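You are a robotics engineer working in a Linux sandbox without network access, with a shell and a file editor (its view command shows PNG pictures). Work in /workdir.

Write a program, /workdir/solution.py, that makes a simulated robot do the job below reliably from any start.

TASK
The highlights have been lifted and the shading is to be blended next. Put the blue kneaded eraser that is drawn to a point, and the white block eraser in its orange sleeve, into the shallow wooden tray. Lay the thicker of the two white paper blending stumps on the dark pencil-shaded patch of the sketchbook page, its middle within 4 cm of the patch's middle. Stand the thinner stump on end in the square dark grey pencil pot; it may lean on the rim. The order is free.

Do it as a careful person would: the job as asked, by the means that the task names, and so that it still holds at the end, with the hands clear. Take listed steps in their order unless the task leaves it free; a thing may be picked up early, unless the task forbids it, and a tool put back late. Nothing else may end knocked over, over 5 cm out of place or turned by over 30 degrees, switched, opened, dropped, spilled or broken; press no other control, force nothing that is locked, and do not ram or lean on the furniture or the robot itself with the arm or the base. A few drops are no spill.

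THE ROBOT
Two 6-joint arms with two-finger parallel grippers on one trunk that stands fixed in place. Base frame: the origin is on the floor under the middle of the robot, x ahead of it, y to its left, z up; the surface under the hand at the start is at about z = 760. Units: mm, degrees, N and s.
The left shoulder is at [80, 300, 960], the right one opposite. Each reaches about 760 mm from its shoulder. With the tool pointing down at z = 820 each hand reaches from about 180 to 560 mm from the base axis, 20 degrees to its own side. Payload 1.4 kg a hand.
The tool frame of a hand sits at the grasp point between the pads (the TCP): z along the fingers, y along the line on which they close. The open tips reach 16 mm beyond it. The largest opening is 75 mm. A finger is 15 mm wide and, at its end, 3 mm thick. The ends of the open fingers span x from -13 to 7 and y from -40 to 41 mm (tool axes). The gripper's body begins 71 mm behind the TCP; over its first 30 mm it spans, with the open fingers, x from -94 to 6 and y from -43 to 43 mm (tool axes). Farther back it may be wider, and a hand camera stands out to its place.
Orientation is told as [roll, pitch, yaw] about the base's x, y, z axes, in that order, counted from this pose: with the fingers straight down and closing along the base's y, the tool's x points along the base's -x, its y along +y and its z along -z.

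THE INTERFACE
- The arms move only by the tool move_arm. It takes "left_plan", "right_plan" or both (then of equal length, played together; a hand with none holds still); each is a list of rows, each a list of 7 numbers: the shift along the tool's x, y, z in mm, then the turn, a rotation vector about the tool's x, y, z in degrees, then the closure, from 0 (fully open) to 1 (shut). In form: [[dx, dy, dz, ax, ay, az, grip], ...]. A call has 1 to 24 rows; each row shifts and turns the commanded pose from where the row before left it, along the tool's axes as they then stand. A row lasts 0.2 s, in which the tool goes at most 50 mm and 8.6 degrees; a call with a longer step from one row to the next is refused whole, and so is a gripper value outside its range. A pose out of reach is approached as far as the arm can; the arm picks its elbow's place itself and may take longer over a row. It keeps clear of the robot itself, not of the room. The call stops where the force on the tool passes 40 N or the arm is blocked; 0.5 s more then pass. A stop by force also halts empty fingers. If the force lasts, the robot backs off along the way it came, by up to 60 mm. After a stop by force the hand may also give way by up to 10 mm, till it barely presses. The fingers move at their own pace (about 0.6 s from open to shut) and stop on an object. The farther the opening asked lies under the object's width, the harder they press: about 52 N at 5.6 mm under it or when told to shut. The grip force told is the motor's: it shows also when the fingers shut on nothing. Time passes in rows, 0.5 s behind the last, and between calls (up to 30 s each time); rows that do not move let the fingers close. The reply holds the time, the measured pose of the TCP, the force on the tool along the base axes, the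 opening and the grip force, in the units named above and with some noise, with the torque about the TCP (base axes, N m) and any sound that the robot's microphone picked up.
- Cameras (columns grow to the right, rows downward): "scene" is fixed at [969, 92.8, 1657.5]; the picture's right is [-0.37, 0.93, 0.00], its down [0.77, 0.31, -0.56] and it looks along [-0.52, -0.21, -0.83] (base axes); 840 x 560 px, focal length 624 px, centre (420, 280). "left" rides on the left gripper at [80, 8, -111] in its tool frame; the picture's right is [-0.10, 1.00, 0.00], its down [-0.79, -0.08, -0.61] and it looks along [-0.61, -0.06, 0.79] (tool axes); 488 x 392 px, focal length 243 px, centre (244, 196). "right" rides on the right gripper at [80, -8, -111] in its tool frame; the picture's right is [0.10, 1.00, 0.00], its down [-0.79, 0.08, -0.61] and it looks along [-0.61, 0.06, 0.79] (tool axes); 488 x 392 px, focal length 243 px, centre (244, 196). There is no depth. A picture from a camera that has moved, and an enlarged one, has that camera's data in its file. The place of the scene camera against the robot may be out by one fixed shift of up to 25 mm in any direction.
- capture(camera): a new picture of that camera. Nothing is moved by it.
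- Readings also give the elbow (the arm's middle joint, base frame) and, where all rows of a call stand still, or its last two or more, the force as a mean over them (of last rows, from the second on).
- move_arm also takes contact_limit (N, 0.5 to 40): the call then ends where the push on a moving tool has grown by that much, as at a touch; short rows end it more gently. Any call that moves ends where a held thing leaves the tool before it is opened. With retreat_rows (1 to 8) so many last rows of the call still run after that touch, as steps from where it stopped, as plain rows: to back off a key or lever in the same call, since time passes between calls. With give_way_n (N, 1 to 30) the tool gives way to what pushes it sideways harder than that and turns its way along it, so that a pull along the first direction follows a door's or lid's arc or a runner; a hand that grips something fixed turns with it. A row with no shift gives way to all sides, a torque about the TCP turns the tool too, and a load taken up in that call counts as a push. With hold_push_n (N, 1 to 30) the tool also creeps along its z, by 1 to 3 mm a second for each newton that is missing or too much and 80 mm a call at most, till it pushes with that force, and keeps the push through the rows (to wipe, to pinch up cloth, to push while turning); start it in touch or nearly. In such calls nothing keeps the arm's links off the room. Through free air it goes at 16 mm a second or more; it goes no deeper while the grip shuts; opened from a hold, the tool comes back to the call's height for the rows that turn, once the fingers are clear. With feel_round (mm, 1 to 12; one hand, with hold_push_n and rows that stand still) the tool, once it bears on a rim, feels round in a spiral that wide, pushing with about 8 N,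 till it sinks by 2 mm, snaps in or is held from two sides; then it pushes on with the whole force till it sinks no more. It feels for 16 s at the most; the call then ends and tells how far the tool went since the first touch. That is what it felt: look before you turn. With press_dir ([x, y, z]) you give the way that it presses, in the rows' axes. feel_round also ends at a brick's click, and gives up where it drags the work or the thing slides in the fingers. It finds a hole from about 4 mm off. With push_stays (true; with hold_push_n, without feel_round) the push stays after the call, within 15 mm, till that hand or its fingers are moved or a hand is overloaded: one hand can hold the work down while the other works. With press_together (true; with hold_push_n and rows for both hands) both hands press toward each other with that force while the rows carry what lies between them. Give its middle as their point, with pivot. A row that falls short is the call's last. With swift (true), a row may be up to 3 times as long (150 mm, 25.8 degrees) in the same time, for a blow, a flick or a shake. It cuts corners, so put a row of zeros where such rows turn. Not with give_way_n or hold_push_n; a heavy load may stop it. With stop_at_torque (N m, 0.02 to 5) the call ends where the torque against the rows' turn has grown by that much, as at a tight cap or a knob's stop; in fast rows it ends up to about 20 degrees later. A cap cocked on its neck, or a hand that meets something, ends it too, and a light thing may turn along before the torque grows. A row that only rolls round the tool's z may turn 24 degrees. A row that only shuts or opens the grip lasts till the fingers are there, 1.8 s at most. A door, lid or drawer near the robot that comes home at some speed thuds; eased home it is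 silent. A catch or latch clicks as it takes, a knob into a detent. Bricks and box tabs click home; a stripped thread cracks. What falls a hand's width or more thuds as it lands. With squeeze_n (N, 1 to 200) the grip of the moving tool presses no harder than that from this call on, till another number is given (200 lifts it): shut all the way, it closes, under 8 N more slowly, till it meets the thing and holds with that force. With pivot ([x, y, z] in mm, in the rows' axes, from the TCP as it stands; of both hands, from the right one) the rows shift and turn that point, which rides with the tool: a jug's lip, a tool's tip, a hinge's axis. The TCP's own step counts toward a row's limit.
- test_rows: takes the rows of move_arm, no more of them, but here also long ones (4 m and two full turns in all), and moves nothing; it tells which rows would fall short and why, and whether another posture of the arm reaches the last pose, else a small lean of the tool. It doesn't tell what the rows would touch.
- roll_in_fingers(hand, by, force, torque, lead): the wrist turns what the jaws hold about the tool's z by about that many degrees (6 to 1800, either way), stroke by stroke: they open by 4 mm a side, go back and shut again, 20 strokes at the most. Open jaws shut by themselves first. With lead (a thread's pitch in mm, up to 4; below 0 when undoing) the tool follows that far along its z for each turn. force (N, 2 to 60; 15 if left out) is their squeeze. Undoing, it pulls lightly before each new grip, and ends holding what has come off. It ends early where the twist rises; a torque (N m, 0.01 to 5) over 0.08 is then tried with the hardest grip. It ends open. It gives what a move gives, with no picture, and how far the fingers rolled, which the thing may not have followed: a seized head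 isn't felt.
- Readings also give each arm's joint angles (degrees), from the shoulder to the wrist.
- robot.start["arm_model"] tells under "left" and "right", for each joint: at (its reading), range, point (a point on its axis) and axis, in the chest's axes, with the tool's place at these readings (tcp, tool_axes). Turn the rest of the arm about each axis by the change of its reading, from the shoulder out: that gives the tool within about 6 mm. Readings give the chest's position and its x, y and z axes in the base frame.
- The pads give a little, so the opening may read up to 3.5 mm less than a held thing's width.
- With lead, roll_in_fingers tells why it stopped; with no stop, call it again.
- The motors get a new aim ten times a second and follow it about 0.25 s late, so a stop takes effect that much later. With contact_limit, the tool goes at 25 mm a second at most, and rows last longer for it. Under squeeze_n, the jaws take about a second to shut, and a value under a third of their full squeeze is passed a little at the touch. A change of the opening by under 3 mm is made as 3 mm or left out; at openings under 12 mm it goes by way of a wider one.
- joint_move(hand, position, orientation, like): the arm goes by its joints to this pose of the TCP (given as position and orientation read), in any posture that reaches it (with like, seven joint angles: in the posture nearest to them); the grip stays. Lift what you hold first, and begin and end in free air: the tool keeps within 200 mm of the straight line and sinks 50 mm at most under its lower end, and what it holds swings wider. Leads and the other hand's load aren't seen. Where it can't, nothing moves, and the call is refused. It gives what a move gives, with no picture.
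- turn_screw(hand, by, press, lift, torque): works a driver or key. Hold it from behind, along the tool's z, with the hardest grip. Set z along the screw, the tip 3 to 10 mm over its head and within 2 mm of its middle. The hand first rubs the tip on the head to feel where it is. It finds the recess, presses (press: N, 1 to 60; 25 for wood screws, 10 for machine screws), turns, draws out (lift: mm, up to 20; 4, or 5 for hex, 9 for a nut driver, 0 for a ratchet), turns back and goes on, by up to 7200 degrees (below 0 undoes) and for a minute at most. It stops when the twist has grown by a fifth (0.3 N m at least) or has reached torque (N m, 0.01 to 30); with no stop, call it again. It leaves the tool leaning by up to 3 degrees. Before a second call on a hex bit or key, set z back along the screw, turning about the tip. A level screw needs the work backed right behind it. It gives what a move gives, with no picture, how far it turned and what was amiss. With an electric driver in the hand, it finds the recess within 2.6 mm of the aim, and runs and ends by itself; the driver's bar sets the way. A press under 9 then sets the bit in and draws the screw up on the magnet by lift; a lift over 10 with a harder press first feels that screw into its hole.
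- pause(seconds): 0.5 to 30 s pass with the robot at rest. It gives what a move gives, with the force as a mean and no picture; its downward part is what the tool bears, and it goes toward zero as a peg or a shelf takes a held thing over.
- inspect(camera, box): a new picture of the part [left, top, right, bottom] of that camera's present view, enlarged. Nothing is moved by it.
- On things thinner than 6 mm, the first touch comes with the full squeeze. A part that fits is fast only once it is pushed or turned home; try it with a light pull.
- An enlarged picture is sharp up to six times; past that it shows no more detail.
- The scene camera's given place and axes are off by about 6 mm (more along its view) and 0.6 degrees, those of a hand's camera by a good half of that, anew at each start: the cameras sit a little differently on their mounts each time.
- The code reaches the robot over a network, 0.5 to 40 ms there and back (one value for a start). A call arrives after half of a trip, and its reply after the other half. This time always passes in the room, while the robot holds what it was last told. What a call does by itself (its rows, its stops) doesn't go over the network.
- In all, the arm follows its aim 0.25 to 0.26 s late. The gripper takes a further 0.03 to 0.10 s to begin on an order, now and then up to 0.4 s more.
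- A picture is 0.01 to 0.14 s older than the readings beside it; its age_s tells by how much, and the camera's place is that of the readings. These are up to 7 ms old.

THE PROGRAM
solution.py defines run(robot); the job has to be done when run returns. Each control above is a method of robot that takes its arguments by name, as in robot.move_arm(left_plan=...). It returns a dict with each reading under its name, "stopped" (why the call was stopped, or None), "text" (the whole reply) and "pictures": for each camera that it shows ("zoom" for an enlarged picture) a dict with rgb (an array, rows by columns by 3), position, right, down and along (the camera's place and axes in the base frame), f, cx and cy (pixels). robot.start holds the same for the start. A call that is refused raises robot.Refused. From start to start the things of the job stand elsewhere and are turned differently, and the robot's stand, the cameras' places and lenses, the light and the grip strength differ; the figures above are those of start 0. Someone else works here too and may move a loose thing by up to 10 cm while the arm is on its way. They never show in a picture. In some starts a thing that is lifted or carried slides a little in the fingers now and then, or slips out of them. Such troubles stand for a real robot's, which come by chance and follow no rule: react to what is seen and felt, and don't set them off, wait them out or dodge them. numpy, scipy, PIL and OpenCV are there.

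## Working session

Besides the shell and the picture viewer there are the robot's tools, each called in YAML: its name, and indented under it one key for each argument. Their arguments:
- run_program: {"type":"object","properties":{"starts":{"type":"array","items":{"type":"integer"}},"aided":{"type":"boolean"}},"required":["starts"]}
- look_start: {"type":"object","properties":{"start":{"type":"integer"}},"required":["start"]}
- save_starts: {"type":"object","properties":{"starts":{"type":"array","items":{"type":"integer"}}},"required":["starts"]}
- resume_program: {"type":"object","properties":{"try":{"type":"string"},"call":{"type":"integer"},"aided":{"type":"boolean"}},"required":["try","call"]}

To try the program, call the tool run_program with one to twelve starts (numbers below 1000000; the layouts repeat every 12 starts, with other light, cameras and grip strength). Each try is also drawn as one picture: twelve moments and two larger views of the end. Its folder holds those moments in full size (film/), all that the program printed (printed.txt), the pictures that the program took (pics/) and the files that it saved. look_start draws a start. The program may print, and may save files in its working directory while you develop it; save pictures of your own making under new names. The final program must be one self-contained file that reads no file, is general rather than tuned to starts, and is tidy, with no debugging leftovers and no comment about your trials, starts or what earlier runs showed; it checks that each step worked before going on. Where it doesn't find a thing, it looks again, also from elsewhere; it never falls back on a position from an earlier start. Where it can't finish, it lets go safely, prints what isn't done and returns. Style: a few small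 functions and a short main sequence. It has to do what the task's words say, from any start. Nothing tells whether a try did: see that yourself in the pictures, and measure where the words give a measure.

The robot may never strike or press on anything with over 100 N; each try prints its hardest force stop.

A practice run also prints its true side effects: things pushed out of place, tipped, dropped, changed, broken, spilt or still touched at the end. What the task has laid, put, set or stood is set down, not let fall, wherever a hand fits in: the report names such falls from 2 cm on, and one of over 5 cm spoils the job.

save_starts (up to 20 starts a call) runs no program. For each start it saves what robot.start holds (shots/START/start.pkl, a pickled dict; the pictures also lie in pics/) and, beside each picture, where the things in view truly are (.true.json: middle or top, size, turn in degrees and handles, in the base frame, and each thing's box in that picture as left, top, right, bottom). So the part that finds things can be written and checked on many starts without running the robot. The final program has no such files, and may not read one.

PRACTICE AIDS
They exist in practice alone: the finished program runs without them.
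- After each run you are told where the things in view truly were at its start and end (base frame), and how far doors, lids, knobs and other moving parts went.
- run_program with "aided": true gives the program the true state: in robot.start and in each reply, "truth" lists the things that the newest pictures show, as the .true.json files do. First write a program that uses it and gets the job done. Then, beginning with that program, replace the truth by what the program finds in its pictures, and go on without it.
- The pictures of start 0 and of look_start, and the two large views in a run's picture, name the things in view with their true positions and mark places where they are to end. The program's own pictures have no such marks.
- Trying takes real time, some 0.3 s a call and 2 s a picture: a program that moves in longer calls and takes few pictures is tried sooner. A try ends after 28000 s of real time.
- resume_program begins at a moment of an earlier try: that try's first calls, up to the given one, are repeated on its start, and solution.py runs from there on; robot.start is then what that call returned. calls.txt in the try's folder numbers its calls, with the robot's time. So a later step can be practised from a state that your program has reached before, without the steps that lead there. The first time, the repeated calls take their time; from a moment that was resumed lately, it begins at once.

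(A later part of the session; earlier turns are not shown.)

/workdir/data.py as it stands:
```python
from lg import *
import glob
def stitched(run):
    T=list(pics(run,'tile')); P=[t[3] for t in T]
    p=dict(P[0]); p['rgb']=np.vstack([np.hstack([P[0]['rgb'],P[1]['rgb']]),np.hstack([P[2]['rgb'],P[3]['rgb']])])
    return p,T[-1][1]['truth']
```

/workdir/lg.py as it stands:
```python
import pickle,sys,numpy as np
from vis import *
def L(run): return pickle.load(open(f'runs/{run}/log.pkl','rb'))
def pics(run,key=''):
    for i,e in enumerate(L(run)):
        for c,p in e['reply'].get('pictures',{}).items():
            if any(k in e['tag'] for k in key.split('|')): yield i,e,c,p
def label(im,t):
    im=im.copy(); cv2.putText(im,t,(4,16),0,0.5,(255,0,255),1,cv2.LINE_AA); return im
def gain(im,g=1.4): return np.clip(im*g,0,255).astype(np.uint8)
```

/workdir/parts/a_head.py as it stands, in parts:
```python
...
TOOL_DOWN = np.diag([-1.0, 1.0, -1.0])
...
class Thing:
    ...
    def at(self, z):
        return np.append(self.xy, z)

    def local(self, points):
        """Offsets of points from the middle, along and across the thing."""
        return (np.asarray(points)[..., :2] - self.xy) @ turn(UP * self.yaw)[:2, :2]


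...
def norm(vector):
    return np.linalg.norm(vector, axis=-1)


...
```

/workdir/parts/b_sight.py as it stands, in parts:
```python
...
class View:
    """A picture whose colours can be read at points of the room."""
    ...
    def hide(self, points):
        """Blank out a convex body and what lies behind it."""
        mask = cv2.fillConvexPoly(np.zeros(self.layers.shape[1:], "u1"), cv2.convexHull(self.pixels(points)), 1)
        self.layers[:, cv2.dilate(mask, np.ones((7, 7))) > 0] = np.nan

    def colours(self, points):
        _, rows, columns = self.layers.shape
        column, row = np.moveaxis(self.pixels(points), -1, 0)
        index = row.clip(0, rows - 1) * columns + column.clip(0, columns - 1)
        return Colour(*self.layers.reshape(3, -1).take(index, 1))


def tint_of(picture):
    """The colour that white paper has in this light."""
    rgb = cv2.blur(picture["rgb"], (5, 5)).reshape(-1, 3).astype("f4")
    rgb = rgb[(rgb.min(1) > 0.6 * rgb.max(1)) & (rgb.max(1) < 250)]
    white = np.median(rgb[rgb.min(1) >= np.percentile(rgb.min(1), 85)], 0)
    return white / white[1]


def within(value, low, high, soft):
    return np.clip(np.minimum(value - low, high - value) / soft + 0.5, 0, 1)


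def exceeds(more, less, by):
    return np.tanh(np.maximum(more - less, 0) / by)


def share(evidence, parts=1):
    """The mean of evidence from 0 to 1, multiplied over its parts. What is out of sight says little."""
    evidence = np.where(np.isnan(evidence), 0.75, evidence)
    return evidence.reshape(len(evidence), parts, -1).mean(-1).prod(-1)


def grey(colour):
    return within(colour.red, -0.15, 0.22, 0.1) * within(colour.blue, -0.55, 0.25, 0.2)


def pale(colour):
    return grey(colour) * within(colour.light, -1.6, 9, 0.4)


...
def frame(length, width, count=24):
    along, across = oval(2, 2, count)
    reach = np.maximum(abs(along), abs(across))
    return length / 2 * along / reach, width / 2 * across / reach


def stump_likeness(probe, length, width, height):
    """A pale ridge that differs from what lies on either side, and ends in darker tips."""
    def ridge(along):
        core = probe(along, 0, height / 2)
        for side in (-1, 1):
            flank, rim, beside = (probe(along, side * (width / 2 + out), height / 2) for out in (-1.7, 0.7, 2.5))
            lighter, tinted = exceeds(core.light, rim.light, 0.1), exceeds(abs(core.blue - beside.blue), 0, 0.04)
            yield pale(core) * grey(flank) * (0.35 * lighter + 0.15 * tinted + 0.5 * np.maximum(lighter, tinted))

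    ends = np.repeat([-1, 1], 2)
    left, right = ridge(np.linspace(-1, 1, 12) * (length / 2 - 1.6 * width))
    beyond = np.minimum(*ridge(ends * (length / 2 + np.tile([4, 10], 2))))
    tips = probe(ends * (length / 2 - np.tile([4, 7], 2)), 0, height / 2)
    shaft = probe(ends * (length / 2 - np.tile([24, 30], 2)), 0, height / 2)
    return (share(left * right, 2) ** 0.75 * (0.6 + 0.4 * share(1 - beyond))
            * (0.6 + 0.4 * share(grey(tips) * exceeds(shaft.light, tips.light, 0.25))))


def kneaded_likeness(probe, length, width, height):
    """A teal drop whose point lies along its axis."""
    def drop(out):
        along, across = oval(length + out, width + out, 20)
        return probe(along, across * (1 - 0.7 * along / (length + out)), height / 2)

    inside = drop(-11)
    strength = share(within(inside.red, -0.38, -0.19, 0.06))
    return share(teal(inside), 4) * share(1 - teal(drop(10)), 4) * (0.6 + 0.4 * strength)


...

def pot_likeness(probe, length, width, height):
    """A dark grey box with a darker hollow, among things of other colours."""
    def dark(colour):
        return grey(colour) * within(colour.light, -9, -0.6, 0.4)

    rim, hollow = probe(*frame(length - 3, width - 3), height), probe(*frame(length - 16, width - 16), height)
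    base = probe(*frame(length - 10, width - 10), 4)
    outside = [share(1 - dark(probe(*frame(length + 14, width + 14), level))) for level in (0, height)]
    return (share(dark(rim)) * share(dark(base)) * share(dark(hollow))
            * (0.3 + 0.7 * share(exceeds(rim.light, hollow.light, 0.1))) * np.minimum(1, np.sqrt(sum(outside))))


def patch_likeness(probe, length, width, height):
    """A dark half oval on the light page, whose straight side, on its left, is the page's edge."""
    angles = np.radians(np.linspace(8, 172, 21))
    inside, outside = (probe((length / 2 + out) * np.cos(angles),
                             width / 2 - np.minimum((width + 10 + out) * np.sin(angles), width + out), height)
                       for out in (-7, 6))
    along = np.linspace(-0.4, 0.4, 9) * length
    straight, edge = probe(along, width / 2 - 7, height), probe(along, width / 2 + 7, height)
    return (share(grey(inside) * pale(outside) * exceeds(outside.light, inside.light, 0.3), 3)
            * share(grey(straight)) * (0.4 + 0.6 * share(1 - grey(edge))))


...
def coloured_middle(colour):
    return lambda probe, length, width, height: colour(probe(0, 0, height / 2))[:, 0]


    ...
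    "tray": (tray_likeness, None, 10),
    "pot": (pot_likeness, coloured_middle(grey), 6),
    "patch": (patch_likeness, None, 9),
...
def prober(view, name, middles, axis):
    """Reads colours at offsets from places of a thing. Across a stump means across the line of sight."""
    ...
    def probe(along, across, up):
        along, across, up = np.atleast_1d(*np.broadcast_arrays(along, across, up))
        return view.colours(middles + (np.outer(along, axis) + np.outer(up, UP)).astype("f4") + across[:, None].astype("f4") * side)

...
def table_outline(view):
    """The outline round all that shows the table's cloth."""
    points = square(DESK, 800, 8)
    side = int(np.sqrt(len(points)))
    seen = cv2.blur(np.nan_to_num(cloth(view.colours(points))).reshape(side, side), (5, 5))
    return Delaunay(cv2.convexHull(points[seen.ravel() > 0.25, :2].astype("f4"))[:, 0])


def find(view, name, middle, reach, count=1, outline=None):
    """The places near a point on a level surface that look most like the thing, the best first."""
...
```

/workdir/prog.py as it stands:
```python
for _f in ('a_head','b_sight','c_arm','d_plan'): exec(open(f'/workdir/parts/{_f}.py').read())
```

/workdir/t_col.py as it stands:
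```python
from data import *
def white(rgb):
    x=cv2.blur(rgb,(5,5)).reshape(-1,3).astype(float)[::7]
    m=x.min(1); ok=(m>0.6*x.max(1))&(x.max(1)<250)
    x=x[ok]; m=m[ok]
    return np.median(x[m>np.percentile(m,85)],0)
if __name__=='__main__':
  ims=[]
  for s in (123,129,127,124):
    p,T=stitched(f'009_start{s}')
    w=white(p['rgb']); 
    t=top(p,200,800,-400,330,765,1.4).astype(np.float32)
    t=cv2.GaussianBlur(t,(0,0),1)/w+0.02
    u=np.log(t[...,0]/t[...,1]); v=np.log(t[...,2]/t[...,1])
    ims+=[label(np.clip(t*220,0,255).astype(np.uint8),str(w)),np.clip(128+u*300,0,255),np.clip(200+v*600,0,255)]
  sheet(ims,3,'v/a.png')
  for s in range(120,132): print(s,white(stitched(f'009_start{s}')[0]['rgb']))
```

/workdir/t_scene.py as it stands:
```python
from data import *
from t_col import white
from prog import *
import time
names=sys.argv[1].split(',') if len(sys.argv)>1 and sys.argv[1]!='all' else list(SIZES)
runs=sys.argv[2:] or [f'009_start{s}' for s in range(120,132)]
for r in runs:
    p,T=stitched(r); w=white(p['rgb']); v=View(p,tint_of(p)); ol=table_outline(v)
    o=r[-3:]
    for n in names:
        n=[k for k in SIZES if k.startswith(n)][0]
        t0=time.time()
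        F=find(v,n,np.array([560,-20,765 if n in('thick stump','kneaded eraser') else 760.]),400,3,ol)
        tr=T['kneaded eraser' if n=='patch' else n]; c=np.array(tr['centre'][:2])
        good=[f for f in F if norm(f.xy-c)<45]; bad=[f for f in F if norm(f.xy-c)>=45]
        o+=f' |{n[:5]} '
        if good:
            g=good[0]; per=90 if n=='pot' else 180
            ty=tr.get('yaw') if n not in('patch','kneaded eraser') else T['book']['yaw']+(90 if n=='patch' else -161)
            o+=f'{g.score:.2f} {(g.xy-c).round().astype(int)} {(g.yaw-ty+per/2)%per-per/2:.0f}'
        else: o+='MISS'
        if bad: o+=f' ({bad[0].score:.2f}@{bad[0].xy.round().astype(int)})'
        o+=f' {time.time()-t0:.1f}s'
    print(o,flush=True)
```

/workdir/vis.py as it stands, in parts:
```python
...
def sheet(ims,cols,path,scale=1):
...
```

View /workdir/v/a.png

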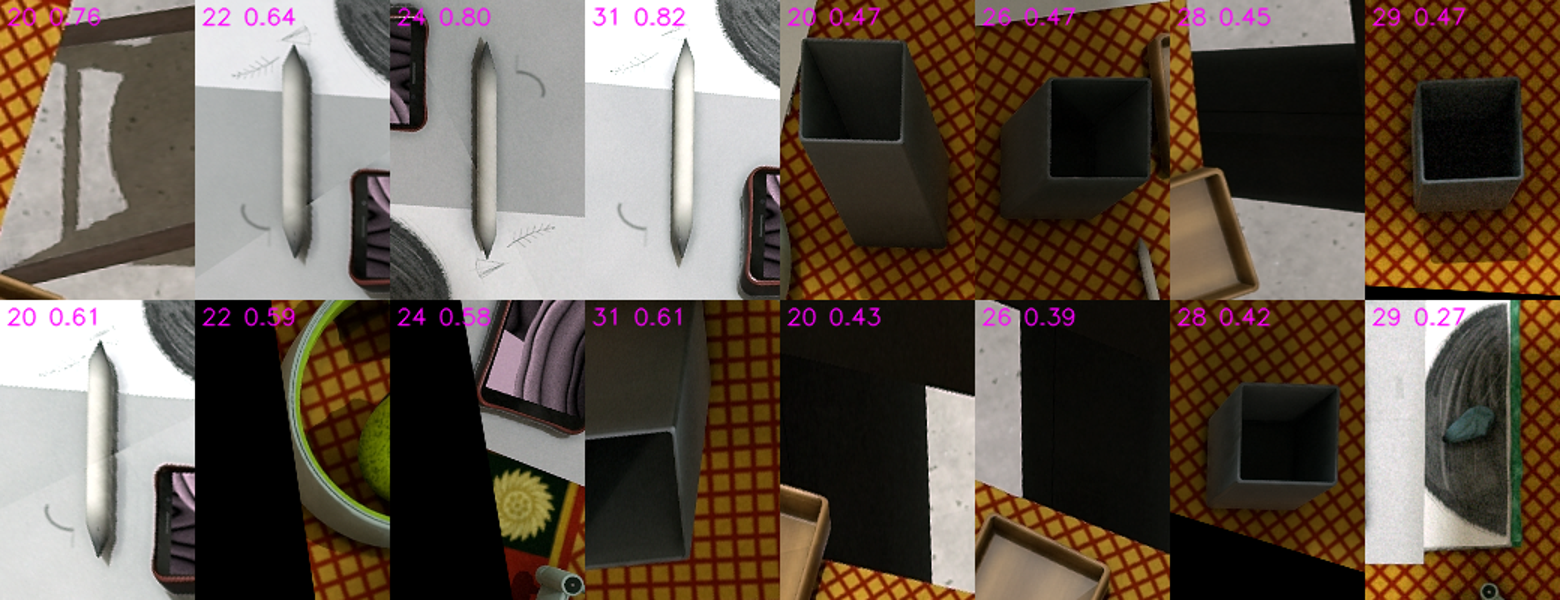

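```bash
cd /workdir && cat > ed.py <<'E'
def edit(path):
    class Ed:
        def __enter__(s): s.t=open(path).read(); return s
        def __exit__(s,*a):
            if a[0] is None: open(path,'w').write(s.t)
        def between(s,a,b,new):
            i=s.t.index(a); j=s.t.index(b,i+1) if b else len(s.t); s.t=s.t[:i]+new+s.t[j:]
        def sub(s,a,b):
            assert s.t.count(a)==1,(a,s.t.count(a)); s.t=s.t.replace(a,b)
    return Ed()
E
python - <<'E'
import sys; sys.path.insert(0,'/workdir')
from ed import edit
with edit('/workdir/parts/b_sight.py') as e:
    e.between('def stump_likeness','def kneaded_likeness','''def stump_likeness(probe, length, width, height):
    """A pale ridge, set off on both sides and darker along one at least, that ends in darker tips."""
    def ridge(along):
        core, set_off, shaded = probe(along, 0, height / 2), 1, 0
        for side in (-1, 1):
            flank, rim, beside = (probe(along, side * (width / 2 + out), height / 2) for out in (-1.7, 0.7, 2.5))
            contrast = np.hypot(core.light - rim.light, 2.5 * (core.blue - beside.blue))
            set_off = set_off * grey(flank) * exceeds(contrast, 0.05, 0.1)
            shaded = np.maximum(shaded, exceeds(core.light, rim.light, 0.15))
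        return pale(core) * set_off * shaded

    ends = np.repeat([-1, 1], 2)
    body = ridge(np.linspace(-1, 1, 12) * (length / 2 - 1.6 * width))
    beyond = ridge(ends * (length / 2 + np.tile([4, 10], 2)))
    tips = probe(ends * (length / 2 - np.tile([4, 7], 2)), 0, height / 2)
    shaft = probe(ends * (length / 2 - np.tile([24, 30], 2)), 0, height / 2)
    return (share(body, 2) * (0.6 + 0.4 * share(1 - beyond))
            * (0.6 + 0.4 * share(grey(tips) * exceeds(shaft.light, tips.light, 0.25))))


''')
    e.between('def pot_likeness','def patch_likeness','''def dark(colour):
    return within(colour.red, -0.2, 0.3, 0.1) * within(colour.blue, -0.85, 0.3, 0.2) * within(colour.light, -9, -0.6, 0.4)


def pot_likeness(probe, length, width, height):
    """A dark grey box with a darker hollow, among things of other colours."""
    rim, hollow = probe(*frame(length - 3, width - 3), height), probe(*frame(length - 16, width - 16), height)
    base = probe(*frame(length - 10, width - 10), 4)
    outside = [share(1 - dark(probe(*frame(length + 14, width + 14), level))) for level in (0, height)]
    return (share(dark(rim)) * share(dark(base)) * share(dark(hollow))
            * share(exceeds(rim.light, hollow.light + 0.03, 0.1)) * np.minimum(1, np.sqrt(sum(outside))))


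''')
    e.sub('coloured_middle(grey)','coloured_middle(dark)')
    e.sub('seen.ravel() > 0.25','seen.ravel() > 0.45')
E
cat > t_hand.py <<'E'
from data import *
from prog import *
def hand_view(LL,i,c,p,tint):
    r=next(LL[j]['reply'] for j in range(i,-1,-1) if f'{c}_position' in LL[j]['reply'])
    pos=np.array(r[f'{c}_position']); ax=Rotation.from_euler('xyz',r[f'{c}_orientation'],degrees=True).as_matrix()@TOOL_DOWN
    v=View(p,tint)
    for part in hand_shape(r[f'{c}_finger_gap']): v.hide(pos+part@ax.T)
    return v,pos,ax
def hand_shape(gap):
    F=[np.array([(x,s*(gap/2+t),z) for x,z,w in ((5,16,2),(-9,16,2),(5,-30,13),(-60,-33,8),(5,-52,24),(-90,-52,24)) for t in (0,w)]) for s in (-1,1)]
    return F+[np.array(list(product((-94,6),(-50,50),(-55,-100))),float)]
if __name__=='__main__':
  for r in sys.argv[2:] or sorted(x[5:] for x in glob.glob('runs/00[58]*')):
    LL=L(r); tint=tint_of(next(pics(r,'survey'))[3]); o={}
    for i,e,c,p in pics(r,sys.argv[1]):
        n=e['tag'].split(':')[1]; T=e['truth'][n]; z=765 if n in('thick stump','kneaded eraser') else 760.
        v,pos,ax=hand_view(LL,i,c,p,tint)
        F=find(v,n,np.append(T['centre'][:2],z),50,2)
        ty=T.get('yaw',e['truth']['book']['yaw']-161); t=Thing(n,np.array(T['centre'][:2]),ty)
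        if not F: s='NONE'
        else:
            f=F[0]; d=t.local(f.xy); s=f'{f.score:.2f}({d[0]:.0f},{d[1]:.1f},{(f.yaw-ty+90)%180-90:.0f})'+(f'[{F[1].score:.1f}]' if len(F)>1 and F[1].score>0.45 and norm(F[1].xy-f.xy)>8 else '')
        o.setdefault(n,[]).append(s)
    for n in o: print(r[2:],n[:5],' '.join(o[n]))
E
python t_scene.py pot,thick,thin >o1 & python t_hand.py 'hover|near|touch' | sort -k2,2 -s > o2; wait; cat o1 o2 | sed -E 's/ [0-9.]+s\b//g'
```

```text
120 |pot 0.94 [  6 -20] 1 (0.32@[284  43]) |thick 0.87 [  7 -22] 0 (0.87@[ 567 -218]) |thin  0.98 [  6 -18] 0 (0.96@[ 457 -348])
121 |pot 0.96 [-23  -6] -1 (0.46@[242 -20]) |thick 0.91 [-26  -9] 0 (0.79@[ 535 -207]) |thin  0.86 [-30  -3] 0 (0.97@[ 529 -216])
122 |pot 0.97 [ -2 -16] -3 (0.17@[220  30]) |thick 0.86 [ -4 -18] -0 (0.80@[ 506 -210]) |thin  MISS (0.98@[ 400 -340])
123 |pot 0.88 [  0 -17] -0 (0.33@[292 136]) |thick 0.89 [ -4 -19] -1 (0.87@[ 556 -157]) |thin  1.00 [ -1 -17] -0 (0.98@[ 453 -291])
124 |pot 0.95 [-14  18] 1 (0.28@[785 121]) |thick 0.95 [-17  14] -0 (0.76@[773 116]) |thin  1.00 [-23  15] 1 (0.98@[661 -10])
125 |pot 1.00 [ -2 -20] 0 (0.27@[266  94]) |thick 0.93 [ -1 -30] 0 (0.65@[ 558 -144]) |thin  0.99 [ -3 -21] 0 (0.97@[ 454 -301])
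126 |pot 1.00 [-6 -7] 1 (0.23@[549  80]) |thick 0.90 [ -9 -14] 0 (0.83@[ 551 -160]) |thin  0.99 [-9 -4] -0 (0.93@[ 448 -283])
127 |pot 0.96 [ -1 -10] -0 (0.34@[261 -75]) |thick 0.87 [ -8 -15] 0 (0.82@[ 557 -204]) |thin  0.98 [-1 -6] 0 (0.89@[ 550 -197])
128 |pot 0.78 [  4 -26] 2 (0.33@[277 -44]) |thick 0.87 [  6 -19] 0 (0.77@[ 565 -154]) |thin  0.93 [  6 -27] 0 (0.76@[ 559 -178])
129 |pot 0.65 [-26  -4] -2 (0.35@[223   6]) |thick 0.97 [-27  -6] 0 (0.58@[ 497 -221]) |thin  0.99 [-31  -1] 1 (0.99@[ 388 -219])
130 |pot 0.94 [-13  -9] 1 (0.28@[264 -52]) |thick 0.85 [-16 -17] -0 (0.91@[ 545 -120]) |thin  0.99 [-19  -5] 0 (0.86@[ 540 -100])
131 |pot 0.90 [12 15] -1 (0.19@[244 -60]) |thick 0.92 [ 6 10] 0 (0.87@[519 -96]) |thin  0.99 [ 8 15] 0 (0.86@[513 -98])
5_start0 block 1.00(0,7.9,1)[0.5] 1.00(2,5.9,-0) 1.00(3,5.6,-2) 1.00(3,5.4,-1)
5_start3 block 0.93(-5,9.2,1)[0.5] 0.83(-5,5.1,-2) 0.74(-7,2.9,2) 0.67(-4,3.5,7)
5_start4 block 1.00(-11,7.3,1) 1.00(-12,2.6,1) 1.00(-13,1.8,1) 1.00(-13,0.6,2)
8_start1 block 1.00(9,-5.4,0) 0.96(6,-4.9,2) 0.91(5,-5.3,2) 0.81(4,-3.4,2)[0.6]
8_start2 block 0.98(5,15.6,4)[0.5] 1.00(4,10.2,4)[0.5] 0.94(4,9.6,3)[0.6] 0.31(31,-12.3,-76)
8_start4 block 1.00(-11,6.4,0) 1.00(-13,3.3,1) 1.00(-13,2.1,1) 1.00(-14,1.3,1)
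8_start5 block 1.00(10,6.2,-3)[0.5] 1.00(10,1.1,-1) 0.98(10,-0.3,-1) 0.90(11,-1.6,-3)
8_start7 block 0.98(6,-2.1,3) 0.98(6,-2.6,3) 0.85(7,-1.3,1) 0.77(7,-2.1,2)
8_start9 block 1.00(-5,-7.0,1) 1.00(-4,-3.3,-0) 1.00(-3,-1.4,0) 0.99(-3,-0.2,-1)
5_start0 knead 1.00(9,6.3,3) 1.00(6,4.6,-1) 1.00(2,3.8,1) 0.92(4,1.8,16)
5_start3 knead 1.00(-3,-4.1,3) 1.00(0,-3.1,3) 1.00(1,-2.5,2) 0.99(5,-0.6,4)
5_start4 knead 1.00(17,-7.2,6) 0.99(5,-5.0,8) 0.91(10,-5.7,4) 0.79(10,-4.0,1)
8_start1 knead 1.00(15,10.5,6) 1.00(10,8.5,8) 1.00(8,5.7,9) 0.95(6,3.7,11)
8_start2 knead 1.00(10,7.8,7) 1.00(6,5.5,5) 1.00(5,4.4,4) 1.00(5,1.9,8)
8_start4 knead 1.00(13,-7.8,7) 0.99(13,-6.6,11) 0.99(6,-6.6,10) 0.58(15,-8.2,4)
8_start5 knead 1.00(13,9.7,2) 1.00(7,7.7,5) 1.00(5,6.8,7) 0.97(3,4.1,9)
8_start7 knead 1.00(-5,-4.0,6) 1.00(-2,-5.1,6) 1.00(-2,-4.3,4) 0.95(-4,-5.0,3)
8_start9 knead 0.99(0,3.4,5) 0.97(-3,1.8,7) 0.99(2,2.1,6) 1.00(0,1.7,6)
5_start0 thick 0.80(-19,0.0,-2) 0.73(-2,0.8,-2) 0.82(-4,0.6,-3)[0.6] 0.56(51,47.7,-7)[0.6]
5_start3 thick 0.78(2,-0.0,-1)[0.5] 0.87(2,-0.1,-1)[0.6] 0.79(3,-0.8,0)[0.6] 0.68(32,-31.5,2)[0.5]
5_start4 thick 0.79(-23,-8.2,2) 0.55(22,0.1,7) 0.61(27,22.0,2)[0.6] 0.65(1,-49.3,42)[0.6]
8_start1 thick 0.65(-19,-0.4,0) 0.80(-8,1.2,1) 0.87(-11,0.8,0)[0.5] 0.71(-8,3.7,-1)[0.6]
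8_start2 thick 0.83(-10,-2.2,0)[0.6] 0.91(-9,0.9,-1)[0.6] 0.87(-8,1.5,-1)[0.6] 0.74(-9,3.0,-1)[0.6]
8_start4 thick 0.80(-23,-6.8,2) 0.59(-29,-23.0,12)[0.5] 0.62(-16,-24.9,15)[0.6] 0.62(5,-44.7,77)[0.6]
8_start5 thick 0.56(-9,-14.8,-3) 0.89(-10,-1.5,-1)[0.7] 0.84(-8,-0.8,-1)[0.7] 0.63(44,-30.0,3)[0.5]
8_start7 thick 0.69(4,0.7,1) 0.64(1,-0.0,2) 0.69(4,0.7,2)[0.5] 0.62(-4,-48.8,0)[0.5]
8_start9 thick 0.62(-6,3.8,-3) 0.88(-2,5.2,-3)[0.5] 0.84(4,5.7,-3)[0.5] 0.49(-15,-32.0,-3)[0.5]
5_start0 thin  0.98(1,5.9,1) 0.97(6,2.4,1) 0.96(9,2.7,1) 0.94(8,1.9,1) 0.97(2,7.9,0)[0.6] 0.83(2,4.9,0)[0.7] 0.86(4,3.2,0)[0.7] 0.86(3,3.0,1)[0.7]
5_start3 thin  1.00(-2,-8.3,0) 0.90(-2,-3.4,1)[0.5] 0.86(2,-2.1,1) 0.86(-0,-0.3,1)[0.5]
8_start1 thin  0.95(-4,0.9,1)[0.6] 0.85(6,3.2,2)[0.6] 0.86(2,3.1,1)[0.6] 0.86(1,3.0,0)[0.5]
8_start2 thin  0.86(23,-21.2,3) 0.86(10,-16.3,-1) 0.84(51,-16.9,-1) 0.68(28,-19.3,6)
8_start4 thin  0.98(-14,3.9,-1) 0.90(-14,6.4,-1)[0.5] 0.88(-13,7.2,-1)[0.5] 0.76(16,5.6,1)[0.6]
8_start5 thin  0.96(2,-9.2,0)[0.6] 0.86(1,-5.5,-1)[0.5] 0.86(2,-5.0,-0)[0.7] 0.86(-0,-3.1,-0)[0.7]
8_start7 thin  0.96(3,0.6,3) 0.92(5,1.1,3)[0.5] 0.98(4,-0.7,3) 0.89(5,-1.9,3) 0.93(4,1.7,3)[0.6] 0.79(8,2.9,3)[0.7] 0.82(6,1.0,3)[0.7] 0.83(12,-0.2,3)[0.7]
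8_start9 thin  0.97(-10,-2.3,1)[0.5] 0.92(-12,1.1,1)[0.6] 0.82(-12,2.4,1)[0.5] 0.83(8,3.6,-0)[0.5]
```

```bash
cd /workdir && python - <<'E'
import sys; sys.path.insert(0,'/workdir')
from ed import edit
with edit('/workdir/parts/b_sight.py') as e:
    e.between('def stump_likeness','def kneaded_likeness','''def stump_likeness(probe, length, width, height):
    """A pale ridge, set off alike all along either side, that ends in darker tips."""
    ends, middle = np.repeat([-1, 1], 2), height / 2
    along = np.append(np.linspace(-1, 1, 14) * (length / 2 - 1.6 * width), ends * (length / 2 + np.tile([4, 10], 2)))
    core, sides, shaded = probe(along, 0, middle), [], 0
    for side in (-1, 1):
        flank, rim, beside = (probe(along, side * (width / 2 + out), middle) for out in (-1.7, 0.5, 2.5))
        lighter, tint = exceeds(core.light, rim.light, 0.1), np.tanh((core.blue - beside.blue) / 0.04)
        tinted = np.maximum(tint * np.sign(np.nansum(tint, -1, keepdims=True)), 0)
        sides.append(grey(flank) * np.maximum(lighter, tinted) * (0.7 + 0.3 * np.minimum(lighter, tinted)))
        shaded = np.maximum(shaded, exceeds(core.light, rim.light, 0.15))
    ridge = pale(core) * sides[0] * sides[1] * shaded
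    tips, shaft = (probe(ends * (length / 2 - np.tile(inward, 2)), 0, middle) for inward in ((4, 7), (24, 30)))
    return (np.sqrt(share(ridge[:, :14], 2)) * (0.6 + 0.4 * share(1 - ridge[:, 14:]))
            * (0.6 + 0.4 * share(grey(tips) * exceeds(shaft.light, tips.light, 0.25))))


''')
    e.sub('''    return grey(colour) * within(colour.light, -1.6, 9, 0.4)''','''    return grey(colour) * within(colour.light, -1.6, 9, 0.4) * within(colour.red + colour.blue, -1, 0.1, 0.08)''')
E
cat > t_mask.py <<'E'
from t_hand import *
ims=[]
for r,k in (('008_start1','hover:thick|near24:thick|above:block|above:thick'),('008_start4','near45:thick|near24:thin|above:kneaded|above:thick')):
    LL=L(r); tint=tint_of(next(pics(r,'survey'))[3])
    for i,e,c,p in pics(r,k):
        v,pos,ax=hand_view(LL,i,c,p,tint)
        im=gain(p['rgb'],1.5); m=np.isnan(v.layers[0]).astype('u1'); im[(cv2.dilate(m,np.ones((3,3)))-m)>0]=(255,0,255); ims.append(label(im,e['tag']))
sheet(ims,4,'v/a.png',0.85)
E
python t_scene.py thick,thin >o1 & (python t_mask.py; python t_hand.py 'hover:thick|near45:thick|near24:thick|near40:thick|near20:thick' | sort -k2,2 -s > o2); wait; cat o1 o2 | sed -E 's/ [0-9.]+s\b//g'
```

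```text
120 |thick 0.71 [  4 -25] 0 (0.55@[ 565 -223]) |thin  0.98 [  6 -18] 0 (0.68@[ 454 -354])
121 |thick 0.82 [-25  -8] 0 (0.61@[ 741 -177]) |thin  0.88 [-30  -4] 1 (0.68@[ 427 -332])
122 |thick 0.72 [ -5 -17] -0 (0.68@[ 831 -153]) |thin  0.94 [ -4 -17] -0 (0.72@[ 398 -347])
123 |thick 0.75 [ -2 -18] 0 (0.57@[361  18]) |thin  0.99 [ -1 -17] -0 (0.72@[ 452 -297])
124 |thick 0.88 [-17  13] 0 (0.68@[749 217]) |thin  0.98 [-23  14] 1 (0.82@[661 -16])
125 |thick 0.81 [ -3 -30] 0 (0.41@[869 -59]) |thin  0.99 [ -3 -21] 0 (0.73@[ 454 -306])
126 |thick 0.85 [-10 -13] 0 (0.56@[896 -88]) |thin  0.99 [-9 -4] -0 (0.67@[ 443 -289])
127 |thick 0.87 [ -9 -14] 0 (0.61@[ 801 -399]) |thin  0.98 [-1 -6] 0 (0.61@[ 798 -400])
128 |thick 0.86 [  7 -19] 0 (0.61@[ 761 -141]) |thin  0.92 [  6 -27] 0 (0.69@[ 460 -290])
129 |thick 0.91 [-29  -6] 0 (0.61@[ 754 -266]) |thin  0.99 [-31  -1] 1 (0.89@[ 383 -218])
130 |thick 0.87 [-17 -18] 0 (0.64@[ 545 -118]) |thin  0.98 [-19  -5] 0 (0.61@[758  36])
131 |thick 0.86 [8 9] 0 (0.72@[652 158]) |thin  0.99 [ 7 15] 0 (0.70@[642 172])
5_start0 thick 0.74(-19,-0.7,-2) 0.71(-2,0.8,-2)[0.5] 0.75(-5,0.8,-2)[0.6]
5_start3 thick 0.69(3,-0.0,0) 0.75(1,-0.0,-0)[0.7] 0.69(-53,-19.3,6)[0.7]
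5_start4 thick 0.74(-25,-8.8,2) 0.66(-2,-2.5,4)[0.6] 0.72(-19,-25.3,13)[0.7]
8_start1 thick 0.63(-18,-0.7,0) 0.72(-9,0.8,1)[0.6] 0.73(-12,0.8,0)[0.6]
8_start2 thick 0.72(-11,-2.4,-1)[0.5] 0.72(-9,0.8,-1)[0.6] 0.70(-13,-38.2,52)[0.6]
8_start4 thick 0.75(-26,-7.6,2) 0.71(-36,-24.2,13)[0.7] 0.75(-19,-23.2,12)[0.7]
8_start5 thick 0.69(-13,-2.3,-2) 0.79(-9,-1.5,-1)[0.6] 0.74(-8,-0.8,-1)[0.7]
8_start7 thick 0.68(4,0.4,1) 0.63(2,-0.0,2)[0.6] 0.65(-54,-23.2,9)[0.6]
8_start9 thick 0.64(-3,4.0,-3) 0.75(-2,5.2,-3)[0.6] 0.81(3,5.8,-3)[0.7]
```

View /workdir/v/a.png

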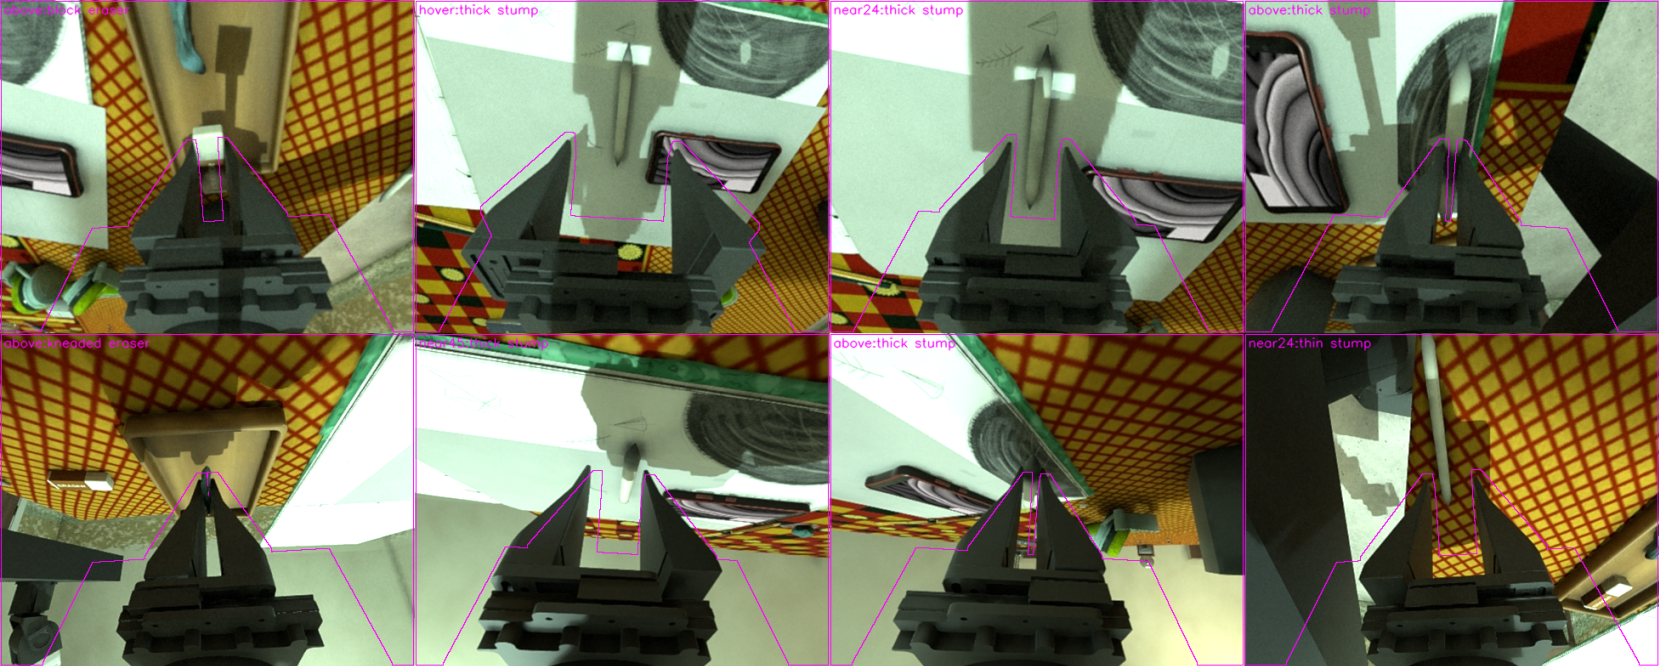

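```bash
cd /workdir && cat > t_prof.py <<'E'
from t_hand import *
np.set_printoptions(linewidth=200,suppress=True)
def prof(v,f,tag):
    pr=prober(v,f.name,f.at(765)[None],f.axis)
    al=np.linspace(-50,50,21); core=pr(al,0,6)
    offs=[-11,-8.5,-7,-6,-5,-3.5,3.5,5,6,7,8.5,11]
    Ls=[pr(al,o,6) for o in offs]
    print(tag,'L',' '.join(f'{np.nanmedian(core.light-c.light)*100:3.0f}' for c in Ls),' B',' '.join(f'{np.nanmedian(core.blue-c.blue)*100:3.0f}' for c in Ls[:2]+Ls[-2:]),
      f' sd {np.nanstd(np.diff((core.blue-Ls[1].blue)[0]))*70:.1f}', ' tips',' '.join(f'{(pr(s*44,0,6).light-pr(s*a,0,6).light)[0,0]*100:3.0f}' for s in (-1,1) for a in (58,64,69,78)))
for s in range(120,132,2):
    p,T=stitched(f'009_start{s}'); v=View(p,tint_of(p)); prof(v,find(v,'thick stump',np.append(T['thick stump']['centre'][:2],765),36)[0],f'S{s}  ')
for r in sorted(x[5:] for x in glob.glob('runs/00[58]*')):
    LL=L(r); tint=tint_of(next(pics(r,'survey'))[3])
    for i,e,c,p in pics(r,'hover:thick|near45:thick|near40:thick'):
        v,pos,ax=hand_view(LL,i,c,p,tint)
        prof(v,find(v,'thick stump',np.append(e['truth']['thick stump']['centre'][:2],765),27)[0],r[2]+r[-1]+e['tag'][:4])
E
python t_prof.py
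```

```text
S120   L   4   7   9   4  -4  -9  39  69  79  89  81  23  B  -6  -6  -4  -8  sd 0.2  tips  31  55  78  -9  37  70  76 -12
S122   L   3   7   9   1  -8 -12  41  69  86 104  63  18  B  -6  -6  -5  -8  sd 0.4  tips  30  60  76 -11  45  76  79 -12
S124   L  41 126 103  67  47  25  -4   7  24  24  19  11  B  -5  10  -7  -6  sd 3.1  tips  36  63  77  -2  22  49  75 -18
S126   L  13  18  21  18   6  -3  28  51  71  90  79  29  B  -6  -7  -6  -8  sd 0.3  tips  23  43  68 -13  40  67  74  -3
S128   L  18  28  35  35  23   7  11  28  41  49  41  29  B  -6  -7  -8  -7  sd 0.3  tips  28  59  28 -13  46  78  75  -1
S130   L  19  29  36  36  21   8   7  21  33  34  29  20  B  -6  -7  -7  -6  sd 0.2  tips  20  40  75 -13  37  64  80  55
50hove L  23  39  40  32  19   7   0   5  13  22  19   6  B  -5  -4  -7  -7  sd 1.4  tips  31  66  32 -15  22  38  18 -22
50near L  21  42  42  30  17   9  -2   3  18  24  19  -4  B  -4  -4  -6  -6  sd 1.6  tips   8  21  41  84 -32  11  13 -22
53hove L   5  18  25  19   8   0   1   3   4   8 -21 -39  B  -7  -7 -20 -22  sd 1.5  tips  30  42  73 -10  25  57  71  -9
53near L  -0  21  30  23   5  -0   7   9  13  37  42  25  B  -7  -7  -4  -4  sd 1.0  tips  18  40  70 -12  26  51 104  -4
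54hove L  20  24  20  15   9   3  13  27  35  42  37  26  B  -6  -5  -4  -6  sd 0.4  tips  17  31  40  91   6  15  21  19
54near L  14  16  18  17  12   6  11  22  25  28  25  21  B  -6  -6  -5  -7  sd 1.6  tips  28  52  66  66   5  15  17  10
81hove L   4  18  19  13   4  -1   8  21  34  44  41  23  B  -7  -7  -4  -5  sd 1.2  tips  25 -28   4  -7  25  51  63  -9
81near L  -3  15  22  17   5  -2  10  20  32  47  41  21  B  -6  -6  -3  -4  sd 1.3  tips -46  11  90  -9  21  41  62   3
82hove L   4  18  22  14   6  -1   7  18  32  45  45  29  B  -7  -7  -3  -5  sd 0.9  tips -25  37 117  14  20  39  65  -7
82near L  -1  18  23  16   2  -2   8  16  32  44  46  26  B  -5  -6  -2  -3  sd 0.3  tips  35  61 104   6  31  51  82  -3
84hove L  20  23  20  15   8   2  12  25  34  40  35  25  B  -6  -6  -4  -6  sd 0.4  tips  15  28  41  98   7  17  24  25
84near L -24 -12 -13 -16 -19 -22  76  39  23  29   4  -6  B   8   5   2   3  sd 1.2  tips  45 115 118 109   3   5   8 nan
85hove L   3  15  19  17   9   2   3  10  20  27  13 -14  B  -7  -7 -10 -16  sd 1.7  tips  32  56  95 -11  17  42  56 -10
85near L  -3  19  25  12   1  -3   8  17  30  42  33  13  B  -7  -6  -4  -5  sd 2.1  tips  21  50  93 -13  16  46  77  -7
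87hove L   6  25  28  15   4  -1   7  19  37  51  43  26  B  -7  -7  -4  -5  sd 0.8  tips  43  80  57 -23  38  85  -3 -20
87near L  -1  21  28  12  -2  -3   9  23  37  48  39  15  B  -7  -7  -3  -5  sd 1.0  tips  41  73   1 -109  39  75 -10 -20
89hove L   9  28  36  29  19   6  -2   2  10  18  22  -2  B  -8  -7 -12 -15  sd 1.2  tips -20  -5 -21 -108  12  25  26 -86
89near L   8  30  42  35  17   6  -2   1   8  24  22   1  B  -9  -8 -14 -16  sd 0.8  tips -23  17  31 -91  11  25  50 -53
```

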